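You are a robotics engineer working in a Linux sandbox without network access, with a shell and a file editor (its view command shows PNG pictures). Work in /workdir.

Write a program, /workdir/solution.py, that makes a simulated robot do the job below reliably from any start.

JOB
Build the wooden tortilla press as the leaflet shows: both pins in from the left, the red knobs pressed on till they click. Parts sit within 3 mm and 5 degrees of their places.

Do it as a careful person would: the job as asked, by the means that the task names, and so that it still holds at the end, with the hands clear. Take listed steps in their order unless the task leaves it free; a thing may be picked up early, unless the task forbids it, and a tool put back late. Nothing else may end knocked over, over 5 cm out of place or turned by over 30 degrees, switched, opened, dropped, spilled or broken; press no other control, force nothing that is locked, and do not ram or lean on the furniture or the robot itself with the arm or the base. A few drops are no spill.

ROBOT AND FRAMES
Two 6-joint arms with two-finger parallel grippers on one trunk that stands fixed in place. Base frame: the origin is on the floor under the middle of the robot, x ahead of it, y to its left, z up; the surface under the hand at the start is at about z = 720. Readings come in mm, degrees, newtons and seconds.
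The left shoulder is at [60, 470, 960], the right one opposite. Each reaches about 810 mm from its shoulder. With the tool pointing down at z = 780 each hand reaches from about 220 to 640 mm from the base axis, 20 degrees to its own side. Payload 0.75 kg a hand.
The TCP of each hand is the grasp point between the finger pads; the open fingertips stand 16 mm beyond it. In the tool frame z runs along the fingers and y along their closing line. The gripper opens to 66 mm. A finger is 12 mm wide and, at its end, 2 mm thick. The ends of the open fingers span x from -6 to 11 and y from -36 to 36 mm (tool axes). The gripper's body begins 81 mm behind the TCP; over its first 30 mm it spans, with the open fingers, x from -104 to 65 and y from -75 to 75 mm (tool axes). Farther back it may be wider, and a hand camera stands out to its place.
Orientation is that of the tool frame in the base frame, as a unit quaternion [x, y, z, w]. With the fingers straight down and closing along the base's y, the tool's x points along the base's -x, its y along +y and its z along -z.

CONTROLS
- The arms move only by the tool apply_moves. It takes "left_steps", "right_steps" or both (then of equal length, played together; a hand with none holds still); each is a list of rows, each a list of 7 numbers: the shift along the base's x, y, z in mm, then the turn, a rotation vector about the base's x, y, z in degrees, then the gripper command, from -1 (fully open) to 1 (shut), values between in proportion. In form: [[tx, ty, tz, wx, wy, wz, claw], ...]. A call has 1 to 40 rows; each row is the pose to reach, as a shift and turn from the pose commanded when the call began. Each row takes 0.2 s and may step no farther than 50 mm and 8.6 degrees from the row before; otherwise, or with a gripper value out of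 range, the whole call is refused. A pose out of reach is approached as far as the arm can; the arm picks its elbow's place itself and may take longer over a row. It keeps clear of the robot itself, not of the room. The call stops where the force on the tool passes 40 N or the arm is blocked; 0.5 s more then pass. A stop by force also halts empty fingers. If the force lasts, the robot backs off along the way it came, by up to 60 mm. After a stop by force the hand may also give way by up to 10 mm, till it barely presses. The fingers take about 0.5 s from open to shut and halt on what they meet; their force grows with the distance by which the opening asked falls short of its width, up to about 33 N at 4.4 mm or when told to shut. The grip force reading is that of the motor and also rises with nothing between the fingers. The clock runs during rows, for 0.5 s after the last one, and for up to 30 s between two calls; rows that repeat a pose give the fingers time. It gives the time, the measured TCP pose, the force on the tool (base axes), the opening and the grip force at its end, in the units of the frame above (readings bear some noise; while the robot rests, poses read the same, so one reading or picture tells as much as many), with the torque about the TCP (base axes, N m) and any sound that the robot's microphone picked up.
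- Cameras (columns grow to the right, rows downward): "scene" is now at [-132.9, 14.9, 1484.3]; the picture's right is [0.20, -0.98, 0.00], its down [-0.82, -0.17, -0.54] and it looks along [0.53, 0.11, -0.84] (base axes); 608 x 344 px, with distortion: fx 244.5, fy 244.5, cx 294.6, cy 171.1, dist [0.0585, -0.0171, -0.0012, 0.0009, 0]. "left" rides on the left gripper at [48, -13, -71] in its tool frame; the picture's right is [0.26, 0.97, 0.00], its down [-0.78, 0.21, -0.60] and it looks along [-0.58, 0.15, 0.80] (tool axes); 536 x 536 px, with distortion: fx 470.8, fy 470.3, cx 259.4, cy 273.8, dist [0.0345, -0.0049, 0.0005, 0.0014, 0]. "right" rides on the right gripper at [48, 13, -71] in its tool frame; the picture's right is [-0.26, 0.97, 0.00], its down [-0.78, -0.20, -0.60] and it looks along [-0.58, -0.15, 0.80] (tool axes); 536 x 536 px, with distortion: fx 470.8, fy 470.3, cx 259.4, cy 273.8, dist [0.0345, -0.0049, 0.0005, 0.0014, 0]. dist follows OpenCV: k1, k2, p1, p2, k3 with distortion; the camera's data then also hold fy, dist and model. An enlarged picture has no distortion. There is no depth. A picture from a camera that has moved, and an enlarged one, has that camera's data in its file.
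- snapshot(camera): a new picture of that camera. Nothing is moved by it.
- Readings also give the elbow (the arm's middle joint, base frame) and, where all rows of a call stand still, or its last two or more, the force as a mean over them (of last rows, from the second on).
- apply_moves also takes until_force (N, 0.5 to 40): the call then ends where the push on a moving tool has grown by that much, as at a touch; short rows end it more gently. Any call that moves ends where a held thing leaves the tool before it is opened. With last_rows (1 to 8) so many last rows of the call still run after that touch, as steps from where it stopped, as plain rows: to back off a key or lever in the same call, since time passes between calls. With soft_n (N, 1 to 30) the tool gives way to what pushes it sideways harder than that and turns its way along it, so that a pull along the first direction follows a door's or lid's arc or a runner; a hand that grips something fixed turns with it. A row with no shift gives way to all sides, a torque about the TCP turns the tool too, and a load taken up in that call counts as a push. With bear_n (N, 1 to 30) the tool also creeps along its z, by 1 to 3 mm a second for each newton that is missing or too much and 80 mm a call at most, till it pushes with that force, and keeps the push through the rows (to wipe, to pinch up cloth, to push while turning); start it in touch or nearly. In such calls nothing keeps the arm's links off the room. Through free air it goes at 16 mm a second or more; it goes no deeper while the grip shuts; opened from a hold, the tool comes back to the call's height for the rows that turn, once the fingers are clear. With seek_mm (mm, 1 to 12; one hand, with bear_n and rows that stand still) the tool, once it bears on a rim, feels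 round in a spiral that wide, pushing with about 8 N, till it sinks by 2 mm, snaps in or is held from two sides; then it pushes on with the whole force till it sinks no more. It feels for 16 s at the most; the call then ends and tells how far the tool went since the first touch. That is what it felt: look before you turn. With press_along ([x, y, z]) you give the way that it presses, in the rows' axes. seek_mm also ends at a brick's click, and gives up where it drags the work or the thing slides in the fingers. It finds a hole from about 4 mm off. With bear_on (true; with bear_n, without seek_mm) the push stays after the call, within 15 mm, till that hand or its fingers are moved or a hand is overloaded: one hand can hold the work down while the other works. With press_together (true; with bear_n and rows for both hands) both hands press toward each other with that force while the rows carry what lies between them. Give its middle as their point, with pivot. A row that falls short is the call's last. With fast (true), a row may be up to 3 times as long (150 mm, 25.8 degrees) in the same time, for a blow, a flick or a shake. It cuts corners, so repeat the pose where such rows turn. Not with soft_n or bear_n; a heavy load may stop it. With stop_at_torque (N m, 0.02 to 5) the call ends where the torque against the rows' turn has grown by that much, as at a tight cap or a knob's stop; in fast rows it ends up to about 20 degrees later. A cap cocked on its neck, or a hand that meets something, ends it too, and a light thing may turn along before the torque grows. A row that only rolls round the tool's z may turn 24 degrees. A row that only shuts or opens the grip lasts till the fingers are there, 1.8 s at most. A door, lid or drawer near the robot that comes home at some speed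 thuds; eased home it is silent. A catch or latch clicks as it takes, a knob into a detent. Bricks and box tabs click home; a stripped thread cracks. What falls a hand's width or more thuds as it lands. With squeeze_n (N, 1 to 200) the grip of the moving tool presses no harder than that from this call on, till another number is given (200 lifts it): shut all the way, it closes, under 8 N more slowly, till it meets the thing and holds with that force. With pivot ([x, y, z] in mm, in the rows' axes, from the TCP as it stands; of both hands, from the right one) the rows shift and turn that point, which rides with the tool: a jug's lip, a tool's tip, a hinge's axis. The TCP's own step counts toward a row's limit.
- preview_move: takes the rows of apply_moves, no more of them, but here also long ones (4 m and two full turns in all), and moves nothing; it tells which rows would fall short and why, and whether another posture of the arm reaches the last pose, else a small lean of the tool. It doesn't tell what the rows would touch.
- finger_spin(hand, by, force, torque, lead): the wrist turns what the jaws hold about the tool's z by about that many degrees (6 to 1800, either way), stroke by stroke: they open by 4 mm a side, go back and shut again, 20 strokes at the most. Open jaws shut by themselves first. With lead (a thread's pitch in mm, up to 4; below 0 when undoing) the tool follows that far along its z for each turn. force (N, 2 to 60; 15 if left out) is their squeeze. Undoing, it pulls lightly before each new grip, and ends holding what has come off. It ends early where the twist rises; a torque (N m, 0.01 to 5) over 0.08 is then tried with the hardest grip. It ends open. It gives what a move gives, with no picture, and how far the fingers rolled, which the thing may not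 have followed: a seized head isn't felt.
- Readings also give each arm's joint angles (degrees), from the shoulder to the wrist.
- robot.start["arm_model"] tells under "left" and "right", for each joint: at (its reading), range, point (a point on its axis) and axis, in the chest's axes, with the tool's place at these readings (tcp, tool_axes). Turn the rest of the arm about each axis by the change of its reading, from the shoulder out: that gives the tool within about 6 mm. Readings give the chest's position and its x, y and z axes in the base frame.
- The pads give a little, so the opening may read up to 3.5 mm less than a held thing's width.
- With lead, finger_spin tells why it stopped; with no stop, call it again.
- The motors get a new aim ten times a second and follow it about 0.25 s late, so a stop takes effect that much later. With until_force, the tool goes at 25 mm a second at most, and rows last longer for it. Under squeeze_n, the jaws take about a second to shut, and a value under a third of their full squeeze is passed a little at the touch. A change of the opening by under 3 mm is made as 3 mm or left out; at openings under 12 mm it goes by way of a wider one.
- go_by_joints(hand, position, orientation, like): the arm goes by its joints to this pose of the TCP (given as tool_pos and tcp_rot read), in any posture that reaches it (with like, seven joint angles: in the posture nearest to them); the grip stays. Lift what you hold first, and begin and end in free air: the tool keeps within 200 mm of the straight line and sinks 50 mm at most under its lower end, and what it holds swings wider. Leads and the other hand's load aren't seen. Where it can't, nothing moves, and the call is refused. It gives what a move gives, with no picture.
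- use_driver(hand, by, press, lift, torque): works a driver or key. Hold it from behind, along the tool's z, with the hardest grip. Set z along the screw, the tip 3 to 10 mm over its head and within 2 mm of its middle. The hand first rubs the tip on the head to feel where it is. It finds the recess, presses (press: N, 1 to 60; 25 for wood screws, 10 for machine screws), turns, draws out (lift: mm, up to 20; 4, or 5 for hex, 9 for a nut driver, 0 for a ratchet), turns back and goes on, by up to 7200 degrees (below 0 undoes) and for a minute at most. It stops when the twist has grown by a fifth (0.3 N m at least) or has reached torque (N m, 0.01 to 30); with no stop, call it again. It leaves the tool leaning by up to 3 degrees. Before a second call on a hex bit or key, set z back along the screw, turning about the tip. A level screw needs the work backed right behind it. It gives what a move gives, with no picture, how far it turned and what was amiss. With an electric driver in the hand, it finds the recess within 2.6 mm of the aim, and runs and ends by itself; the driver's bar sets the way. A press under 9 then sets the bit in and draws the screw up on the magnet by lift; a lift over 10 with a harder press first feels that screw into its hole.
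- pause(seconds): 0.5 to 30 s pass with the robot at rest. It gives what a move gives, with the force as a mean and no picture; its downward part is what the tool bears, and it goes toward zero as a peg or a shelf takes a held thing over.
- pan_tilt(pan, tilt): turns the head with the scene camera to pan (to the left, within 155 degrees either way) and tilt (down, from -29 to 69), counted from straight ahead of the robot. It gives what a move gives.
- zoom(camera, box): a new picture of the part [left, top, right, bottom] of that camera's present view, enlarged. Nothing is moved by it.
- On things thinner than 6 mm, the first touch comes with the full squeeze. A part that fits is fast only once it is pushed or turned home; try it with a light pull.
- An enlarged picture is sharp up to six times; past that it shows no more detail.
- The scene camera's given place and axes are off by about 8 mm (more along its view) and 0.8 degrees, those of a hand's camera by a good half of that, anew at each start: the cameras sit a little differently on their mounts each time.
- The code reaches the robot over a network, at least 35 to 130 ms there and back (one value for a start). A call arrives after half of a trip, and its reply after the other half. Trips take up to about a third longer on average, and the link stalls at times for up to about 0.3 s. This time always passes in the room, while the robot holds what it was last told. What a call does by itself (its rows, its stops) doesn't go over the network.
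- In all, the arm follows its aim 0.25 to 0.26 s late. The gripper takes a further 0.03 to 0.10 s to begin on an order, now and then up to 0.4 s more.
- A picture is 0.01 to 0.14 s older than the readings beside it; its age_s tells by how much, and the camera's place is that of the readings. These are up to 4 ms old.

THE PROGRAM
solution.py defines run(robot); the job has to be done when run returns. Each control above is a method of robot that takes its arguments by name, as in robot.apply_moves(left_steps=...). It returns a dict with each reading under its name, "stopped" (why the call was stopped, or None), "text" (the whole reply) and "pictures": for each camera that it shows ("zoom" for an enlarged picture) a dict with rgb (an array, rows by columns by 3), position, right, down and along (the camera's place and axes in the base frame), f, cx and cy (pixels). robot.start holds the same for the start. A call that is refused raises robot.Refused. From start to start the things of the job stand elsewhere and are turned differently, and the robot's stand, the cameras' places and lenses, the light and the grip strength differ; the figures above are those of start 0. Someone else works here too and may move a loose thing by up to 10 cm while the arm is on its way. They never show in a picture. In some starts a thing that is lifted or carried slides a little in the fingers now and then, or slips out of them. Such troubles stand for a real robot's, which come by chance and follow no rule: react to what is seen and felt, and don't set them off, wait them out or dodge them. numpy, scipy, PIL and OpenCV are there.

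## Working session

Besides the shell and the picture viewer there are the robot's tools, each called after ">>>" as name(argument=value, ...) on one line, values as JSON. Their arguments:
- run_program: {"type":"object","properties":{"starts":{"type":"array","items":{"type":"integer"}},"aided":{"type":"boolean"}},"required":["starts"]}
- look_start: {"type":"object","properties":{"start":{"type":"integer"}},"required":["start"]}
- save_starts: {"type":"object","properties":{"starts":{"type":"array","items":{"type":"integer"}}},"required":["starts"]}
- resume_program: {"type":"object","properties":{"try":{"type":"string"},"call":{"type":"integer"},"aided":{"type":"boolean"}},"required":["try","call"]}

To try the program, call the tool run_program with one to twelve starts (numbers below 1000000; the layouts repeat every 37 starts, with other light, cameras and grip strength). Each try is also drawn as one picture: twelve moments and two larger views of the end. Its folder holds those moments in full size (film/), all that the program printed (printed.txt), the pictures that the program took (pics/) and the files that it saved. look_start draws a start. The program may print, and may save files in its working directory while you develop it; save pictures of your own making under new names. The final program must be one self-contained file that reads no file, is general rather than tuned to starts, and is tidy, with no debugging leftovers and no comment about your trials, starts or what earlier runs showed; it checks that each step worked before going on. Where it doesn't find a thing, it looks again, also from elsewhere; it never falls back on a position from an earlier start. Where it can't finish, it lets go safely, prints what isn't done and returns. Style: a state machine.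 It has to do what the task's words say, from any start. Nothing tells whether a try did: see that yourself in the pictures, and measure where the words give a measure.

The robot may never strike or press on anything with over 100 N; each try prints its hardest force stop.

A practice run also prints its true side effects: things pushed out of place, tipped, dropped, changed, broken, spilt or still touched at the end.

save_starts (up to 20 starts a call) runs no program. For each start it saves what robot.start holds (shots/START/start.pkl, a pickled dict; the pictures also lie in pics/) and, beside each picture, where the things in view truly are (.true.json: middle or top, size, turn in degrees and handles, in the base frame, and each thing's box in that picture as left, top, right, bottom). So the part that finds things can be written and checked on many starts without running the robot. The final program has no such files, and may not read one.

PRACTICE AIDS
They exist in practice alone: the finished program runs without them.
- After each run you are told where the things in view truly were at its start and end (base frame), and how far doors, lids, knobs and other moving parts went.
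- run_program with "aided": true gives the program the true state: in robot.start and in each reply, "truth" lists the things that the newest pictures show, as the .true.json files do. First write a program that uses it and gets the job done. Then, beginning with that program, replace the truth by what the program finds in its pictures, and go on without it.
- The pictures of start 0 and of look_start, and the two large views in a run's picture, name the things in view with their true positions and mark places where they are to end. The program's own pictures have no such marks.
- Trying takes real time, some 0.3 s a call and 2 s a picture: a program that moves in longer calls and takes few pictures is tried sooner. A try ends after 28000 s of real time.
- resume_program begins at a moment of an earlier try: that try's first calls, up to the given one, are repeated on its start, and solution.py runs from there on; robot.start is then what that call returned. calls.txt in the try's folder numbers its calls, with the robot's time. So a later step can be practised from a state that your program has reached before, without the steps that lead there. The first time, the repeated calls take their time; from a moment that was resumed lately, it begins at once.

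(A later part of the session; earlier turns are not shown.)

```bash
cd /workdir; cat src/h_job.py | head -420
```

```text
# ------------------------------------------------------------------------------------------------ the leaflet

class Mating(NamedTuple):
    """How a kind of part goes to its seat, in the base's axes."""
    hand: str  # the arm that usually does it
    way: np.ndarray  # the direction in which the part goes home
    nose: np.ndarray  # the point of the part that has to be right
    gates: list  # offsets from the seat, in free air, at which the part is lined up
    stages: list  # distances from the seat, in touch, at which the progress is checked
    stride: float = 6  # the longest push, which also limits the force where the part sticks
    slack: float = 1.5  # how far short of its seat the part may be let go


MATINGS = {"block": Mating("left", -Z, -TENON * Z, [36 * Z, 18 * Z], [8, 0]),
           "post": Mating("left", -Z, -TENON * Z, [36 * Z, 18 * Z], [8, 0]),
           "lid": Mating("right", -Z, LID_HOLE, [12 * X + 97 * Z, 50 * Z], [30, 19, 5, 0]),
           "bar": Mating("left", -Z, 0 * Z, [32 * Z, 13 * Z], [3, 0]),
           "lever": Mating("right", -Z, LEVER_HOLE, [52 * Z, 32 * Z], [20, 5, 0]),
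           "pin": Mating("left", -Y, -PIN_LENGTH * Y, [125 * Y, 103 * Y], [80, 52, 19, 0], 9.5, 6),
           "knob": Mating("right", Y, 0 * Y, [-33 * Y, -15 * Y], [5])}
# These parts lie flat on what is under them, and nothing but their pin fixes them lengthwise.
SLIDING = ("lid", "lever")
# How far a seated part may give when it is touched: blocks and posts rock in their mortises.
PLAY = {**dict.fromkeys(("block", "post"), spread((0.15, 0.15, 0.25), (1.0, 0.6, 0.5))),
        **dict.fromkeys(SLIDING, spread((0.4, 0.3, 0.02), (0.02, 0.02, 0.2))),
        "bar": spread(0.12, 0.2), "pin": spread((0.15, 0.4, 0.15), 0.1), "knob": spread(0.12, 0.25)}
# The point of a part that later parts have to meet.
MEETINGS = {"block": BLOCK_HOLE, "post": POST_HOLE, "lid": np.array([-25.0, 0, 38]), "lever": LEVER_HOLE, "pin": -PIN_LENGTH * Y}


class Step(NamedTuple):
    """A step of the leaflet: where the part's origin belongs in the base's axes, and the steps whose parts guide it."""
    name: str
    kind: str
    place: tuple
    guides: tuple = ()


STEPS = [RIGHT_BLOCK := Step("right hinge block", "block", (100, -31.5, 0)),
         LEFT_BLOCK := Step("left hinge block", "block", (100, 31.5, 0)),
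         RIGHT_POST := Step("right lever post", "post", (-100, -27.5, 0)),
         LEFT_POST := Step("left lever post", "post", (-100, 27.5, 0)),
         LID := Step("lid", "lid", (15.8, 0, 0), (RIGHT_BLOCK, LEFT_BLOCK)),
         HINGE_PIN := Step("hinge pin", "pin", (100, 42.5, 28.2), (LEFT_BLOCK, LID, RIGHT_BLOCK)),
         Step("hinge knob", "knob", (100, -44.7, 28.2), (HINGE_PIN,)),
         Step("pressure bar", "bar", (-9.3, 0, 45.2), (LID,)),
         LEVER := Step("lever", "lever", (1, 0, 64.2), (RIGHT_POST, LEFT_POST)),
         LEVER_PIN := Step("lever pin", "pin", (-100, 42.5, 64.5), (LEFT_POST, LEVER, RIGHT_POST)),
         Step("lever knob", "knob", (-100, -44.7, 64.5), (LEVER_PIN,))]


# ------------------------------------------------------------------------------------------------ the job

DRAWN_EDGE = 255.0  # the base's near edge comes this far toward the robot
ATTEMPTS = 8
# Where on the table, in the board's axes, a missing part is searched for, and how far forward and inward the camera looks.
REGIONS = [(20, 330, 10), (0, -220, 10), (-200, 170, 0), (-200, -170, 0), (-60, 0, 20), (-190, 400, 0), (-190, -400, 0)]
SIGHTS = [(0.45, 0.35), (0.15, 0.7), (0.7, 0.1)]


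class State(enum.Enum):
    SURVEY = enum.auto()
    DRAW_BASE = enum.auto()
    NEXT_STEP = enum.auto()
    PICK = enum.auto()
    SET_ASIDE = enum.auto()
    MATE = enum.auto()
    PUSH_HOME = enum.auto()
    RETURN_BASE = enum.auto()
    LET_GO = enum.auto()
    REPORT = enum.auto()
    DONE = enum.auto()


class Job:
    """The state machine. Each state is a method that does its work, checks it, and names the next state."""

    def __init__(self, robot):
        self.rig = Rig(robot)
        self.bench, self.belief = Bench(self.rig), self.rig.belief
        self.base = self.bench.base
        self.state, self.step, self.arm = State.SURVEY, STEPS[0], self.rig.left
        self.placed, self.clicked, self.attempts = {}, set(), {}
        self.eyes, self.exits, self.missed = [], {}, set()

    def run(self):
        # For each state: its work, the state to go on with after trouble, and the one to go on with when it is given up.
        table = {State.SURVEY: (self.survey, State.SURVEY, State.REPORT),
                 State.DRAW_BASE: (self.draw_base, State.DRAW_BASE, State.RETURN_BASE),
                 State.NEXT_STEP: (self.next_step, State.NEXT_STEP, State.LET_GO),
                 State.PICK: (self.pick, State.NEXT_STEP, State.LET_GO),
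                 State.SET_ASIDE: (self.set_aside, State.NEXT_STEP, State.LET_GO),
                 State.MATE: (self.mate, State.NEXT_STEP, State.LET_GO),
                 State.PUSH_HOME: (self.push_home, State.NEXT_STEP, State.LET_GO),
                 State.LET_GO: (self.let_go, State.LET_GO, State.RETURN_BASE),
                 State.RETURN_BASE: (self.return_base, State.RETURN_BASE, State.REPORT),
                 State.REPORT: (self.report, State.REPORT, State.DONE)}
        while self.state is not State.DONE:
            work, retry, give_up = table[self.state]
            key = (self.state, self.step)
            self.attempts[key] = self.attempts.get(key, 0) + 1
            if self.attempts[key] > ATTEMPTS * {State.NEXT_STEP: 3, State.RETURN_BASE: 2}.get(self.state, 1):
                self.state = give_up
                continue
            try:
                self.state = work()
            except (Trouble, self.rig.robot.Refused) as trouble:
                print(f"{self.state.name.lower()} ({self.step.name}): {trouble}")
                self.state = retry
            self.withdraw()

    # ---------------------------------------------------------------- looking

    def look(self, at, arms=None, width=260):
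        """Looks at a spot with the head and with the hands. Gives the views and the share of each body's edges found."""
        arms = self.eyes if arms is None else arms
        views = [self.rig.shoot(arm, at, width) for arm in (None, *arms)]
        return views, self.rig.look(views, self.bench.things + [finger for arm in arms if arm.gap > 15 for finger in arm.fingers])

    def loosen_press(self, moved):
        self.belief.loosen(self.base, moved * spread((1, 1, 0.15), (0.1, 0.2, 0.4)))
        for part in self.placed.values():
            self.belief.loosen(part, moved * PLAY[part.kind])

    def look_at_base(self, at, moved):
        """Looks at a spot of the press, which may have been moved by some millimetres."""
        self.loosen_press(moved)
        saved = self.belief.save()
        views, shares = self.look(at, width=300)
        if shares.get(self.base, 1) < 0.75:
            self.belief.restore(saved)
            shares = self.bench.find_base(views)
        for part in self.placed.values():
            if shares.get(part, 1) < 0.45:
                self.belief.loosen(part, spread(1.5, 1.5))
        return views, shares

    def watch(self, moved):
        """Looks at the part in the working hand and at what lies round it. Tells whether it is still held as it was."""
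        arm, part = self.arm, self.arm.held
        self.check_hold(arm)
        before = part.local
        self.belief.loosen(part, (0.4 + moved) * spread((0.5, 0.1, 0.5), (0.15, 0.8, 0.15)), arm.pose)
        views, shares = self.look_at_base(carry(part.pose, MATINGS[part.kind].nose), moved)
        if shares.get(part, 0) < 0.3 and not self.bench.find_in_hand(arm, views):
            raise Trouble(f"the {part.kind} is not to be seen in the hand")
        distance, angle = mismatch(part.kind, before, part.local)
        return distance < 6 and angle < 7

    def check_hold(self, arm):
        if arm.held and abs(arm.gap + 1.5 - arm.grasp.width) > 4.5:
            part, arm.held = arm.held, None
            self.belief.put(part, self.bench.board, part.pose, spread(1, 1))
            part.known = False
            raise Trouble(f"the {part.kind} has slipped from the fingers")

    def search(self, parts, centre, radius, sights):
        """Looks at a region from one side after another, till the parts are found."""
        arm = self.rig.left if centre[1] > self.bench.board.at[1] else self.rig.right
        self.rig.park(self.rig.other(arm))
        for forward_share, inward_share in sights:
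            if (T := self.rig.vantage(arm, centre, (forward_share, -inward_share * arm.side, -1), 380)) is None:
                continue
            self.rig.travel(arm, T)
            views, _ = self.look(centre, [arm], 350)
            self.find(parts, views, centre, radius)
            if all(part.known for part in parts):
                return

    def find(self, parts, views, centre, radius):
        for part in parts:
            part.known = part.known or self.bench.find_in_stock(part, views)
        for part in parts:
            part.known = part.known or self.bench.find_in_stock(part, views) or self.bench.find(part, views, centre, radius)

    def follow_up(self, views, shares, wanted):
        """Searches for loose parts that are not where they were. Tells whether all is as it was."""
        same = True
        for part in self.bench.parts:
            amiss = shares.get(part, 0) < 0.65 if part is wanted else shares.get(part, 1) < 0.25
            if amiss and part.root is self.rig.room and part not in self.placed.values():
                before = part.pose
                distance, angle = mismatch(part.kind, before, part.pose) if self.bench.find_again(part, views) else (np.inf, 0)
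                same = same and distance < 4 and angle < 5
        return same

    def locate(self):
        """The parts that could serve the present step.

        A part that has gone missing is searched for where it was, so that no hand runs into it; if the step needs it, all over.
        """
        parts = [part for part in self.bench.parts if part.kind == self.step.kind and part not in self.placed.values()]
        mating, seat, board = MATINGS[self.step.kind], self.seat(self.step), self.bench.board.pose
        for part in self.bench.parts:
            if not part.known and part in parts and mismatch(part.kind, part.pose, seat)[0] < length(mating.gates[0]) + 30:
                views, _ = self.look_at_base(seat[:3, 3], 1)
                guesses = [(seat @ pose(-depth * mating.way), spread(3, 3), seat) for depth in range(0, int(length(mating.gates[-1])), 8)]
                self.bench.choose(part, views, guesses, self.base, 0.45)
            if part.known:
                self.missed.discard(part)
            elif part in parts or part not in self.missed:
                self.missed.add(part)
                self.search([part], np.r_[part.middle[:2], board[2, 3] + 10], 170, SIGHTS)
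        for centre in carry(board, REGIONS):
            if not any(part.known for part in parts):
                self.search(parts[:1], centre, 170, SIGHTS[:2])
        near = [part for part in parts if part.known and mismatch(part.kind, part.pose, seat)[0] < 30]
        return near or [part for part in parts if part.known]

    # ---------------------------------------------------------------- seats

    def seat(self, step, guides=None):
        """The pose that a step's part should have, given where the parts that guide it truly are."""
        offset, guides = np.zeros(3), guides or step.guides
        for guide in guides:
            offset += (carry(self.placed[guide].local, MEETINGS[guide.kind]) - MEETINGS[guide.kind] - guide.place) / len(guides)
        return self.base.pose @ pose(step.place + offset * (1, step.kind != "pin", 1))

    def misfit(self, step, part):
        """How far a part is short of its seat, how far its nose is beside it, and by how much the part is turned."""
        mating, seat = MATINGS[step.kind], self.seat(step)
        points = np.array([SHAPES[step.kind].middle, mating.nose])
        middle, nose = points - carry(inv(seat) @ part.pose, points)
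        return middle @ mating.way, length(np.cross(nose, mating.way)), mismatch(part.kind, part.pose, seat)[1]

    def sits(self, step, tolerance):
        short, aside, angle = self.misfit(step, self.placed[step])
        if step.kind in ("pin", "knob"):
            return abs(short) < tolerance and aside < 6 and (step.kind == "pin" or step in self.clicked)
        return abs(short) < tolerance and aside < tolerance and angle < 4.5

    def thread(self, step, pin, on, doubt):
        """Notes that a pin lies in its holes and has gone further by `on`; only its depth is in much doubt."""
        T = self.seat(step) @ pose((self.misfit(step, pin)[0] - on) * Y - 0.5 * Z)
        self.belief.put(pin, self.base, T, spread((0.5, doubt, 0.4), 0.4), T @ pose(-42.5 * Y))

    def gates(self):
        return [self.base.pose[:3, :3] @ gate for gate in MATINGS[self.step.kind].gates]

    def way(self, kind):
        return self.base.pose[:3, :3] @ MATINGS[kind].way

    # ---------------------------------------------------------------- getting clear

    def withdraw(self, *arms):
        """Takes hands out of tight places by the ways noted for them, opening those that hold nothing."""
        for arm in arms or list(self.exits):
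            opening, poses = self.exits.pop(arm, (None, []))
            try:
                self.check_hold(arm)
            except Trouble as trouble:
                print(trouble)
            try:
                if opening and not arm.held and arm.opening < opening - 1:
                    self.rig.grip(arm, opening)
                if poses:
                    self.rig.follow(arm, *poses, step=8)
            except (Trouble, self.rig.robot.Refused) as trouble:
                print(f"drawing back: {trouble}")

    def release(self, stance, part, parent):
        """Lets go of a part, draws back, and looks where the part has come to rest."""
        arm = stance.arm
        back = standoff(part.kind, inv(part.pose) @ arm.pose)
        if arm.held:
            self.belief.put(part, parent, part.pose, spread(1.0, 1.5), pose(part.middle))
        arm.held, self.exits[arm] = None, (stance.opening, [arm.pose @ pose(-back * Z)])
        self.withdraw(arm)
        views, shares = self.look_at_base(part.middle, 0.5)
        if shares.get(part, 0) < 0.3 and not self.bench.choose(part, views, [(part.pose, spread(4, 5), pose(part.middle))], parent, 0.3):
            part.known = False
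            raise Trouble(f"the {part.kind} is not where it was let go")

    def set_fingers(self, body, points, way, ahead=0 * X, keep_off=()):
        """Sets shut fingers on a body, ready to push along `way`; `points` gives each arm's point in the body's axes.

        Two hands keep to their own sides of a screen thought between them.
        """
        relative, spot = {}, carry(body.pose, list(points.values())).mean(axis=0)
        for arm, point in points.items():
            screen = [("screen", pose(spot, (90 - 90 * arm.side) * Z))] * (len(points) - 1)
            T = touching(self.rig, arm, body, carry(body.pose, point), way, ahead, [*keep_off, *screen])
            relative[arm], arm.opening = inv(body.pose) @ T, 0
            self.rig.travel(arm, shifted(T, 45 * Z - 7 * way))
            self.eyes = [*dict.fromkeys([*self.eyes, arm])]
        self.look_at_base(spot, 0.3)
        for arm in points:
            T = body.pose @ relative[arm]
            self.note_exit(arm, T, way)
            self.rig.follow(arm, shifted(T, -6 * way), step=8)
            self.rig.settle(arm, shifted(T, -5 * way), way=way)
        self.look_at_base(spot, 0.3)
        self.rig.press({arm: (body.pose @ relative[arm], FINGERTIP, way) for arm in points}, 0, 1)

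    def note_exit(self, arm, T, way):
        self.exits[arm] = (None, [shifted(T, -6 * way), shifted(T, 45 * Z - 7 * way)])

    def shove(self, moves, way, most):
        """Pushes on with the fingers that are set, each by its shift. Gives the shifts that were made."""
        before = {arm: carry(arm.pose, FINGERTIP) for arm in moves}
        self.rig.press({arm: (shifted(arm.pose, by), FINGERTIP, way) for arm, by in moves.items()}, most / 3, most, 0.5)
        for arm in moves:
            self.note_exit(arm, arm.pose, way)
        return {arm: carry(arm.pose, FINGERTIP) - before[arm] for arm in moves}

    # ---------------------------------------------------------------- the states

    def survey(self):
        """Finds the board and the parts, and how the cameras sit on the hands."""
        rig, bench = self.rig, self.bench
        attempt = self.attempts[self.state, self.step] - 1
        rig.anchor()
        rig.move({arm: arm.swing(arm.q, inverse(arm.side, PARK[arm.name])) for arm in rig.arms})
        rig.turn_head((0, 10, -10)[attempt % 3], 52 - 3 * (attempt // 3))
        if self.look(bench.board.at, [], 650)[1].get(bench.board, 0) < 0.4:
            raise Trouble("the board is not to be seen")
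        views = [rig.shoot(None, carry(bench.board.pose, (0, -230, 10)), 330)]
        for arm in rig.arms:
            sight = (0.5 - 0.15 * (attempt % 3), -(0.4 - 0.2 * (attempt % 2)) * arm.side, -1)
            T = rig.vantage(arm, carry(bench.board.pose, (-20, (160 - 10 * attempt) * arm.side, 10)), sight, 360)
            rig.travel(arm, T if T is not None else PARK[arm.name])
        for arm in rig.arms:
            views.append(rig.shoot(arm))
            arm.sighted = arm.sighted or rig.fit_camera_mount(arm, views[-1])
            if not arm.sighted:
                raise Trouble(f"the {arm.name} camera does not show its fingers well")
        saved = self.belief.save()
        found = self.belief.fit(views, bench.things + rig.left.fingers + rig.right.fingers, (1.3, 0.5, 0.2))
        if min(found.get((view, self.base), (0, 0))[1] for view in views[1:]) < 0.8:
            self.belief.restore(saved)
            raise Trouble("the hands' pictures do not match the board")
        for side, centre in ((-1, (0, -230, 10)), (1, (20, 340, 20))):
            parts = [part for part in bench.parts if SIDES[MATINGS[part.kind].hand] == side]
            for part in parts:
                part.known = part.known or (side < 0 and bench.find_in_stock(part, views))
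            if not all(part.known for part in parts):
                self.search(parts, carry(bench.board.pose, centre), 185, SIGHTS)
        return State.DRAW_BASE

    def draw_base(self):
        """Pinches the wall between a near mortise and the base's edge, lifts it over the brackets and draws it near."""
        rig, bench, board = self.rig, self.bench, self.bench.board
        goal = DRAWN_EDGE + 120 - board.at[0]
        if bench.along < goal + 15:
            return State.NEXT_STEP
        options = []
        for arm, lean in itertools.product(rig.arms, (0, 4, 8, 12, 17)):
            wall, rotation = np.array([-113.75, (28 - lean / 6) * arm.side, -9.5]), pointing(-90 * arm.side, lean)
            grasp = shifted(rotation, wall - carry(rotation, FINGERTIP))
            options.append((arm.strain(self.base.pose @ grasp) + lean / 12, arm, wall, grasp))
        _, arm, wall, grasp = min(options, key=lambda option: option[0])
        rig.park(rig.other(arm))
        self.eyes, arm.opening = [arm], 21.5
        rig.travel(arm, self.base.pose @ shifted(grasp, 45 * Z))
        for height in (45, 16):
            rig.settle(arm, self.base.pose @ shifted(grasp, height * Z), tolerance=1.5)
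            self.look_at_base(carry(self.base.pose, wall), 0)
        rig.settle(arm, self.base.pose @ shifted(grasp, 13 * Z), tolerance=0.7, way=Z)
        self.exits[arm] = (21.5, [shifted(arm.pose, 25 * Z)])
        if rig.press({arm: (self.base.pose @ grasp, FINGERTIP, -Z)}, 0, 2) > 3:
            raise Trouble("the finger does not go into the mortise")
        rig.grip(arm, 0)
        if not 8 < arm.gap < 16:
            raise Trouble("the fingers have missed the base")
        level, poses = board.at[2] + BRACKET_HEIGHT + BASE_THICKNESS + wall[2], []
        for along in np.linspace(min(bench.along, -2), goal, 12):
            spot = carry(board.pose @ resting_base(along), wall)
            height = max(spot[2] + np.interp(along, (-112, 0), (1, 5)), level)
            poses.append(pose(np.r_[spot[:2], height], 1.5 * Y) @ shifted(grasp, -wall))
        try:
            start = carry(arm.pose, FINGERTIP)
            lift = (carry(poses[0], FINGERTIP) - start) * Z + X
            if rig.press({arm: (shifted(arm.pose, lift), FINGERTIP, Z)}, 3, 10, 2) > 3.5:
                spot = start
            else:
                rig.move({arm: arm.line(*poses[1:], step=7)}, {arm: (FINGERTIP, 2 * Z - 2 * X)})
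                spot = carry(board.pose @ resting_base(carry(inv(board.pose) @ arm.pose, FINGERTIP)[0] + 116), wall)
            rig.press({arm: (shifted(arm.pose, (spot - carry(arm.pose, FINGERTIP)) * Z), FINGERTIP, -Z)}, -2, 1, 2)
        finally:
            self.exits[arm] = (21.5, [shifted(arm.pose, 14 * Z), shifted(arm.pose, (10, 0, 50))])
            tip = carry(inv(board.pose) @ arm.pose, FINGERTIP)
            T = shifted(board.pose @ resting_base(tip[0] + 116), (tip[1] - wall[1]) * Y)
            self.belief.put(self.base, board, T, spread((3, 3, 1), (0.5, 1, 2)))
        self.withdraw()
        self.look_at_base(self.base.at, 0)
        return State.DRAW_BASE

    def next_step(self):
        """Goes through the leaflet to the first step that is not done. The latest part must suit the one to come."""
        self.eyes = []
        for step in STEPS:
            self.step = step
            if step not in self.placed:
                self.arm = next((arm for arm in self.rig.arms if arm.held and arm.held.kind == step.kind), None)
                return State.MATE if self.arm else State.PICK
            latest = step == list(self.placed)[-1]
            if not self.sits(step, 2.8):
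                if step.kind in ("pin", "knob") and self.misfit(step, self.placed[step])[1] < 6:
                    return State.PUSH_HOME
                if latest:
                    del self.placed[step]
                    return State.NEXT_STEP
        return State.RETURN_BASE

    def plan(self, parts):
        """The part to take and the stance in which to take it: straight to its seat if that is easy, else by a rest."""
        mating, options = MATINGS[self.step.kind], []
        usual = [arm for arm in self.rig.arms if arm.name == mating.hand and not arm.held]
        for arms in (usual, [arm for arm in self.rig.arms if not arm.held]):
            for part in parts:
                planner = Planner(self.rig, self.bench, part)
                stocked = any(length(part.at - carry(self.bench.board.pose, place)) < 5 for place in STOCK[part.kind])
                fixed = part.parent is self.base or (stocked and part.kind in ("block", "post", "pin", "knob"))
                picks = planner.stances(arms, part.pose, LIFTS, SKEWS[:1] if fixed else SKEWS, least=0.6)
                places = planner.stances(arms, self.seat(self.step), self.gates())
                options.append((*planner.direct(picks, places, mating.nose, self.way(part.kind)), part))
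                if arms is not usual:
                    cost, pick, _ = planner.staged(picks.values(), places.values())
```

```bash
cd /workdir; sed -n 420,740p src/h_job.py
```

```text
                    cost, pick, _ = planner.staged(picks.values(), places.values())
                    options.append((cost + 3, pick, part))
            cost, stance, part = min(options, key=lambda option: option[0])
            if cost < 12:
                break
        if cost == np.inf:
            for part in parts:
                part.known = False
            raise Trouble(f"no grasp suits the {self.step.kind}")
        return part, stance

    def pick(self):
        """Takes the step's part and lifts it."""
        rig, parts = self.rig, self.locate()
        if not parts:
            raise Trouble(f"no {self.step.kind} is to be found")
        part, stance = self.plan(parts)
        planned, arm = part.pose, stance.arm
        relative = inv(planned) @ stance.tool
        back = pose(-standoff(part.kind, relative) * Z)
        rig.park(rig.other(arm))
        self.arm, self.eyes, arm.opening = arm, [arm], stance.opening
        rig.travel(arm, stance.tool @ back)
        self.belief.loosen(part, spread((0.7, 0.7, 0.1), (0.1, 0.1, 1)), pose(part.middle))
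        views, shares = self.look(part.middle, width=300)
        if not self.follow_up(views, shares, part) or mismatch(part.kind, planned, part.pose)[0] > 8:
            return State.PICK
        T = part.pose @ relative
        self.exits[arm] = (stance.opening, [T @ back])
        rig.settle(arm, T @ back, tolerance=1.5, way=T[:3, 2])
        rig.follow(arm, T @ pose(-3 * Z), step=7)
        rig.settle(arm, T)
        rig.grip(arm, 0)
        if abs(arm.gap + 1.5 - stance.grasp.width) > 4.5:
            raise Trouble(f"the fingers have missed the {part.kind}")
        self.take(part, stance.grasp.pose)
        arm.grasp = stance.grasp
        arm.unsettle(1)
        self.exits[arm] = (stance.opening, [shifted(arm.pose, lift) for lift in LIFTS[::-1]])
        self.withdraw()
        return State.MATE if arm.held else State.NEXT_STEP

    def take(self, part, grasp):
        """Notes that the working hand holds a part, with the tool at about this pose in the part's axes."""
        arm = self.arm
        self.belief.put(part, arm.tool, arm.pose @ inv(grasp), spread((1.8, 0.3, 1.8), (0.7, 2.5, 0.7)), arm.pose @ pose(8 * Z))
        arm.held = part

    def held_grasp(self):
        return Grasp(inv(self.arm.held.local), self.arm.grasp.width)

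    def set_aside(self):
        """Sets the held part down on the table, in a pose from which a better grasp can be had."""
        rig, arm, part = self.rig, self.arm, self.arm.held
        planner = Planner(rig, self.bench, part)
        places = planner.stances(rig.arms, self.seat(self.step), self.gates()) if part.kind == self.step.kind else {}
        hold = [Stance(0.0, arm, self.held_grasp(), part.pose, arm.pose, 0.0)]
        rest = planner.staged(hold, places.values())[2] or planner.staged(hold, [])[2]
        if rest is None:
            raise Trouble(f"there is no place to set the {part.kind} down")
        rig.park(rig.other(arm))
        self.eyes, spot = [arm], inv(self.bench.board.pose) @ rest.part
        rig.travel(arm, shifted(rest.tool, LIFTS[0]))
        for height in (LIFTS[0], 10 * Z):
            rig.settle(arm, shifted(self.bench.board.pose @ spot, height) @ inv(part.local), tolerance=1.5)
            self.watch(0)
        self.exits[arm] = (rest.opening, [shifted(arm.pose, 30 * Z)])
        rig.press({arm: (shifted(self.bench.board.pose @ spot, -3 * Z) @ inv(part.local), FINGERTIP, -Z)}, 0, 2)
        self.release(rest, part, self.bench.board)
        return State.NEXT_STEP

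    def mate(self):
        """Carries the held part to its seat, lines it up, presses it in by stages and lets go."""
        rig, step, arm, part = self.rig, self.step, self.arm, self.arm.held
        mating, self.eyes = MATINGS[step.kind], [arm]
        rig.park(rig.other(arm))
        self.watch(0)
        stance = Planner(rig, self.bench, part).stance(arm, self.held_grasp(), self.seat(step), self.gates(), least=0.2)
        if stance is None:
            return State.SET_ASIDE
        self.take(part, inv(self.seat(step)) @ stance.tool)

        def goal(offset):
            """The tool's pose, the nose and the way. A pin is steered by the hole that it has to enter next."""
            ahead = step.guides[np.digitize(offset[1], (79, 51))] if step.kind == "pin" else None
            T = self.seat(step, ahead and [ahead]) @ pose(offset) @ inv(part.local)
            return T, carry(part.local, mating.nose), self.way(step.kind)

        if step.kind == "knob":
            self.touch_pin(step.guides[0])
        if step.kind == "pin":
            self.back_upright(step, stance)
        if step.kind in SLIDING:
            self.post_watcher(stance)
        rig.travel(arm, goal(mating.gates[0])[0])
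        for gate in mating.gates:
            for _ in range(4):
                T, nose, way = goal(gate)
                rig.settle(arm, T, nose, 2.5 if gate is mating.gates[0] else 1.0, way)
                self.exits[arm] = (stance.opening, [goal(mating.gates[0])[0]])
                if not self.watch(0):
                    return State.MATE
                if apart(T, goal(gate)[0])[0] < (8 if gate is mating.gates[0] else 2.0):
                    break
        T, nose, way = goal(mating.gates[-1])
        rig.settle(arm, T, nose, 0.6, way)
        rig.heard = ""
        for depth in mating.stages:
            self.exits[arm] = (stance.opening, [goal(gate)[0] for gate in mating.gates[::-1]])
            self.insert(goal, depth)
            if depth and step.kind in SLIDING:
                rig.settle(arm, *goal(depth * Z)[:2], 0.6, way if depth > 25 else self.way("pin"), free=False)
        if step.kind == "knob":
            self.snap_knob(lambda: goal(0 * Z))
        if step.kind in SLIDING:
            self.trim(stance)
        if step.kind == "pin":
            self.thread(step, part, 0, 1)
            arm.held = None
        self.release(stance, part, self.placed[step.guides[0]] if step.kind == "knob" else self.base)
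        self.placed[step] = part
        if step.kind == "knob":
            self.push_pin(step.guides[0])
        return State.NEXT_STEP

    def insert(self, goal, depth):
        """Presses the held part on to a stage. Where it sticks, it is eased back, lined up again and rubbed round."""
        rig, arm, mating = self.rig, self.arm, MATINGS[self.step.kind]
        for radius in (0, 0, 2, 3.5):
            if radius:
                _, nose, way = goal(0 * Z)
                rig.move({arm: arm.circling(nose, way, radius)}, {arm: (nose, 4 * way)})
            short = self.misfit(self.step, arm.held)[0]
            for stop in np.linspace(short, depth, 2 + int(max(short - depth, 0) / mating.stride))[1:]:
                if rig.press({arm: goal(-stop * mating.way)}, 1, 4) > 3:
                    break
            if not self.watch(1):
                raise Trouble(f"the {self.step.kind} has shifted in the fingers")
            short = self.misfit(self.step, arm.held)[0]
            if short < depth + (2.5 if depth else mating.slack):
                return
            T, nose, way = goal(-(short + 1.5) * mating.way)
            rig.move({arm: arm.correction(T, nose, 0.6)}, {arm: (nose, 0 * Z)})
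        raise Trouble(f"the {self.step.kind} does not go in")

    def trim(self, stance):
        """Lets the part lie, looks whether its hole lines up, and slides it along with a fresh pinch till it does."""
        rig, arm, part = self.rig, self.arm, self.arm.held
        offset, grasp, arm.held = inv(self.seat(self.step)) @ part.pose, inv(part.local), None
        for _ in range(4):
            flat = self.seat(self.step) @ pose(offset[:3, 3] * (1, 1, 0), turn_of(offset) * Z)
            self.belief.put(part, self.base, flat, spread((2, 1, 0.15), (0.1, 0.1, 0.8)))
            rig.grip(arm, stance.opening)
            self.look_at_base(carry(part.pose, MATINGS[part.kind].nose), 0.5)
            offset = inv(self.seat(self.step)) @ part.pose
            if abs(offset[0, 3]) < 0.8:
                return
            rig.settle(arm, shifted(part.pose @ grasp, 1.5 * Z))
            rig.grip(arm, 0)
            rig.settle(arm, shifted(arm.pose, -offset[0, 3] * self.base.pose[:3, 0]), tolerance=0.3, free=False)
            offset[0, 3] = 0
        self.belief.loosen(part, spread((2, 1, 0), (0, 0, 0.8)))

    def post_watcher(self, stance):
        """The working hand hides the lid or lever as it goes in, so the other hand's camera watches from the side."""
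        arm, other, part = self.arm, self.rig.other(self.arm), self.arm.held
        pieces = [*hand_pieces(arm.name, stance.opening), (part.kind, part.local)]
        swept = [(kind, shifted(stance.tool, gate) @ T) for gate in (0 * Z, *self.gates()) for kind, T in pieces]
        spot = carry(self.seat(self.step), 0.6 * MATINGS[part.kind].nose + 12 * Z)
        if other.held:
            return
        other.opening = WIDE_OPEN
        for distance in (270, 330, 400):
            if (T := self.rig.vantage(other, spot, (0.1, -other.side, -0.6), distance, swept)) is not None:
                self.rig.travel(other, T)
                self.eyes = [arm, other]
                return

    def back_upright(self, step, stance):
        """Sets the right fingers against the top of the block or post that a pin enters last, so that it cannot tip."""
        upright = self.placed[step.guides[-1]]
        point = MEETINGS[upright.kind] + (0, SHAPES[upright.kind].skin[:, 1].min(), 10)
        left_hand = [(kind, stance.tool @ T) for kind, T in hand_pieces("left", stance.opening)]
        self.set_fingers(upright, {self.rig.right: point}, -self.way("pin"), keep_off=left_hand)
        self.loosen_press(1)
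        self.eyes = [self.arm]

    def touch_pin(self, step):
        """Sets the left fingers on a pin's head and pushes the pin home; they stay there."""
        self.set_fingers(self.placed[step], {self.rig.left: PIN_HEAD * Y}, self.way("pin"))
        self.push_pin(step)

    def push_pin(self, step):
        """Pushes a pin home with the left fingers, which are on its head."""
        pin, way, arm = self.placed[step], self.way("pin"), self.rig.left
        for _ in range(8):
            short = self.misfit(step, pin)[0]
            if short < 1.3:
                return
            made = self.shove({arm: min(short, 15) * way}, way, 5)[arm] @ way
            self.thread(step, pin, made, 1 + abs(made) / 3)
            self.look_at_base(pin.at, 1.5)
        raise Trouble("the pin does not go home")

    def snap_knob(self, goal):
        """Presses knob and pin together, harder and harder, till the knob is heard to take."""
        rig, left, right = self.rig, self.rig.left, self.rig.right
        backing, way = left.q, self.way("knob")
        for force in (4, 9, 14, 18, 22, 26, 30, 34):
            T, nose, _ = goal()
            done = rig.move({right: right.correction(T, nose, 3), left: [backing]}, {right: (nose, force * way), left: (FINGERTIP, -force * way)})
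            if "snap" in rig.heard or "click" in rig.heard:
                self.clicked.add(self.step)
            if self.step in self.clicked or not done:
                break
        rig.move({right: [right.q], left: [left.q]}, {right: (), left: ()})
        self.belief.loosen(self.placed[self.step.guides[0]], spread((0.2, 1.5, 0.2), 0.2))

    def push_home(self):
        """Pushes a pin, or a knob on its pin, the rest of the way with shut fingers."""
        step, part, right = self.step, self.placed[self.step], self.rig.right
        self.rig.park(right)
        self.touch_pin(step if step.kind == "pin" else step.guides[0])
        if step.kind == "knob" and step not in self.clicked:
            self.rig.heard = ""
            self.set_fingers(part, {right: -KNOB_LENGTH * Y}, self.way("knob"))
            T = shifted(right.pose, self.misfit(step, part)[0] * self.way("knob"))
            self.snap_knob(lambda: (T, FINGERTIP, None))
            self.belief.loosen(part, spread((0.3, 3, 0.3), 1))
            self.withdraw(right)
            self.look_at_base(part.at, 1)
            self.push_pin(step.guides[0])
        return State.NEXT_STEP

    def let_go(self):
        """The job cannot be finished: what the hands hold is set down."""
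        self.arm = next((arm for arm in self.rig.arms if arm.held), None)
        if self.arm is None:
            return State.RETURN_BASE
        self.set_aside()
        return State.LET_GO

    def return_base(self):
        """Slides the base home with two fingertips on its near face, and nudges it sideways where the brackets catch it."""
        rig, bench = self.rig, self.bench
        self.eyes = []
        rig.park(*rig.arms)
        self.look_at_base(self.base.at, 0.5)
        near, far = bench.base_ends
        if bench.base_is_home:
            return State.REPORT
        if bench.along > -4 and abs(near[1]) > 0.6:
            return self.nudge_base(0)
        if -37 < bench.along < -26 and abs(far[1]) > 0.8:
            return self.nudge_base(1)
        # The near edge lies on the table at first. When the base tips on to the board, the fingers have to be set anew.
        low = near[2] < -3
        height = 8 if low else 21
        points = {arm: np.array([-120, 78 * arm.side, height - near[2] - BASE_THICKNESS]) for arm in rig.arms}
        self.set_fingers(self.base, points, X, (-bench.along - 110 * low) * X)
        self.eyes = []
        for stop in (-185, -150, -112, -90, -70, -50, -34, -17, 1.5):
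            if stop < min(bench.along + 6, 0):
                continue
            self.slide_base(points, height, stop)
            if low and stop > -130:
                break
            self.look_at_base(self.base.at, 0)
            if bench.along < stop - 5 or (stop == -34 and abs(bench.base_ends[1, 1]) > 0.8):
                break
        self.belief.loosen(self.base, spread((1, 1, 2), (0.5, 1, 0.5)))
        return State.RETURN_BASE

    def slide_base(self, points, height, stop):
        """Pushes the base on to a stop of its track and steers it toward the middle line, with the fingertips at a height."""
        bench, board = self.bench, self.bench.board
        most = 0.2 * (stop - bench.along)
        near, far = bench.base_ends[:, 1] - bench.base_ends[:, 1].clip(-most, most)
        course = pose((stop, (near + far) / 2, 0), (far - near) / 240 / DEGREE * Z) @ pose(-stop * X)
        target = shifted(board.pose @ course @ resting_base(min(stop, -2)), max(stop + 2, 0) * X)
        moves = {arm: carry(target, point) - carry(self.base.pose, point) for arm, point in points.items()}
        for arm, move in moves.items():
            move[2] = board.at[2] + height - carry(arm.pose, FINGERTIP)[2]
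        lacking = np.mean([moves[arm] - made for arm, made in self.shove(moves, X, 8).items()], axis=0)
        self.belief.put(self.base, board, shifted(target, -lacking[0] * X), spread((2.5, 2, 2), (0.5, 1.5, 1)))

    def nudge_base(self, end):
        """Pushes the base's near (0) or far (1) end sideways on to the middle line."""
        side = np.sign(self.bench.base_ends[end, 1])
        arm, way = self.rig.left if side > 0 else self.rig.right, -side * Y
        self.set_fingers(self.base, {arm: ((-60, 55)[end], 85 * side, -13)}, way)
        for _ in range(5):
            error = self.bench.base_ends[end, 1] * side
            if error < 0.45:
                break
            self.shove({arm: 0.75 * error * way}, way, 10)
            self.belief.loosen(self.base, spread((0.3, 0.5 + error / 2, 1.5), (0.5, 0.7, 0.2 + error / 8)))
            self.look_at_base(self.base.at, 0)
        return State.RETURN_BASE

    def report(self):
        """Takes the hands clear, has a last look, and says what is not done."""
        self.rig.park(*self.rig.arms)
        for part in self.placed.values():
            self.belief.loosen(part, spread(0.4, 0.4))
        self.eyes = []
        self.look_at_base(self.base.at, 0.5)
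        undone = [step.name for step in STEPS if step not in self.placed or not self.sits(step, 3.0)]
        if not self.bench.base_is_home:
            undone.append("base back in its brackets")
        print("Not done: " + ", ".join(undone) if undone else "The tortilla press is built.")
        return State.DONE


def run(robot):
    Job(robot).run()
```

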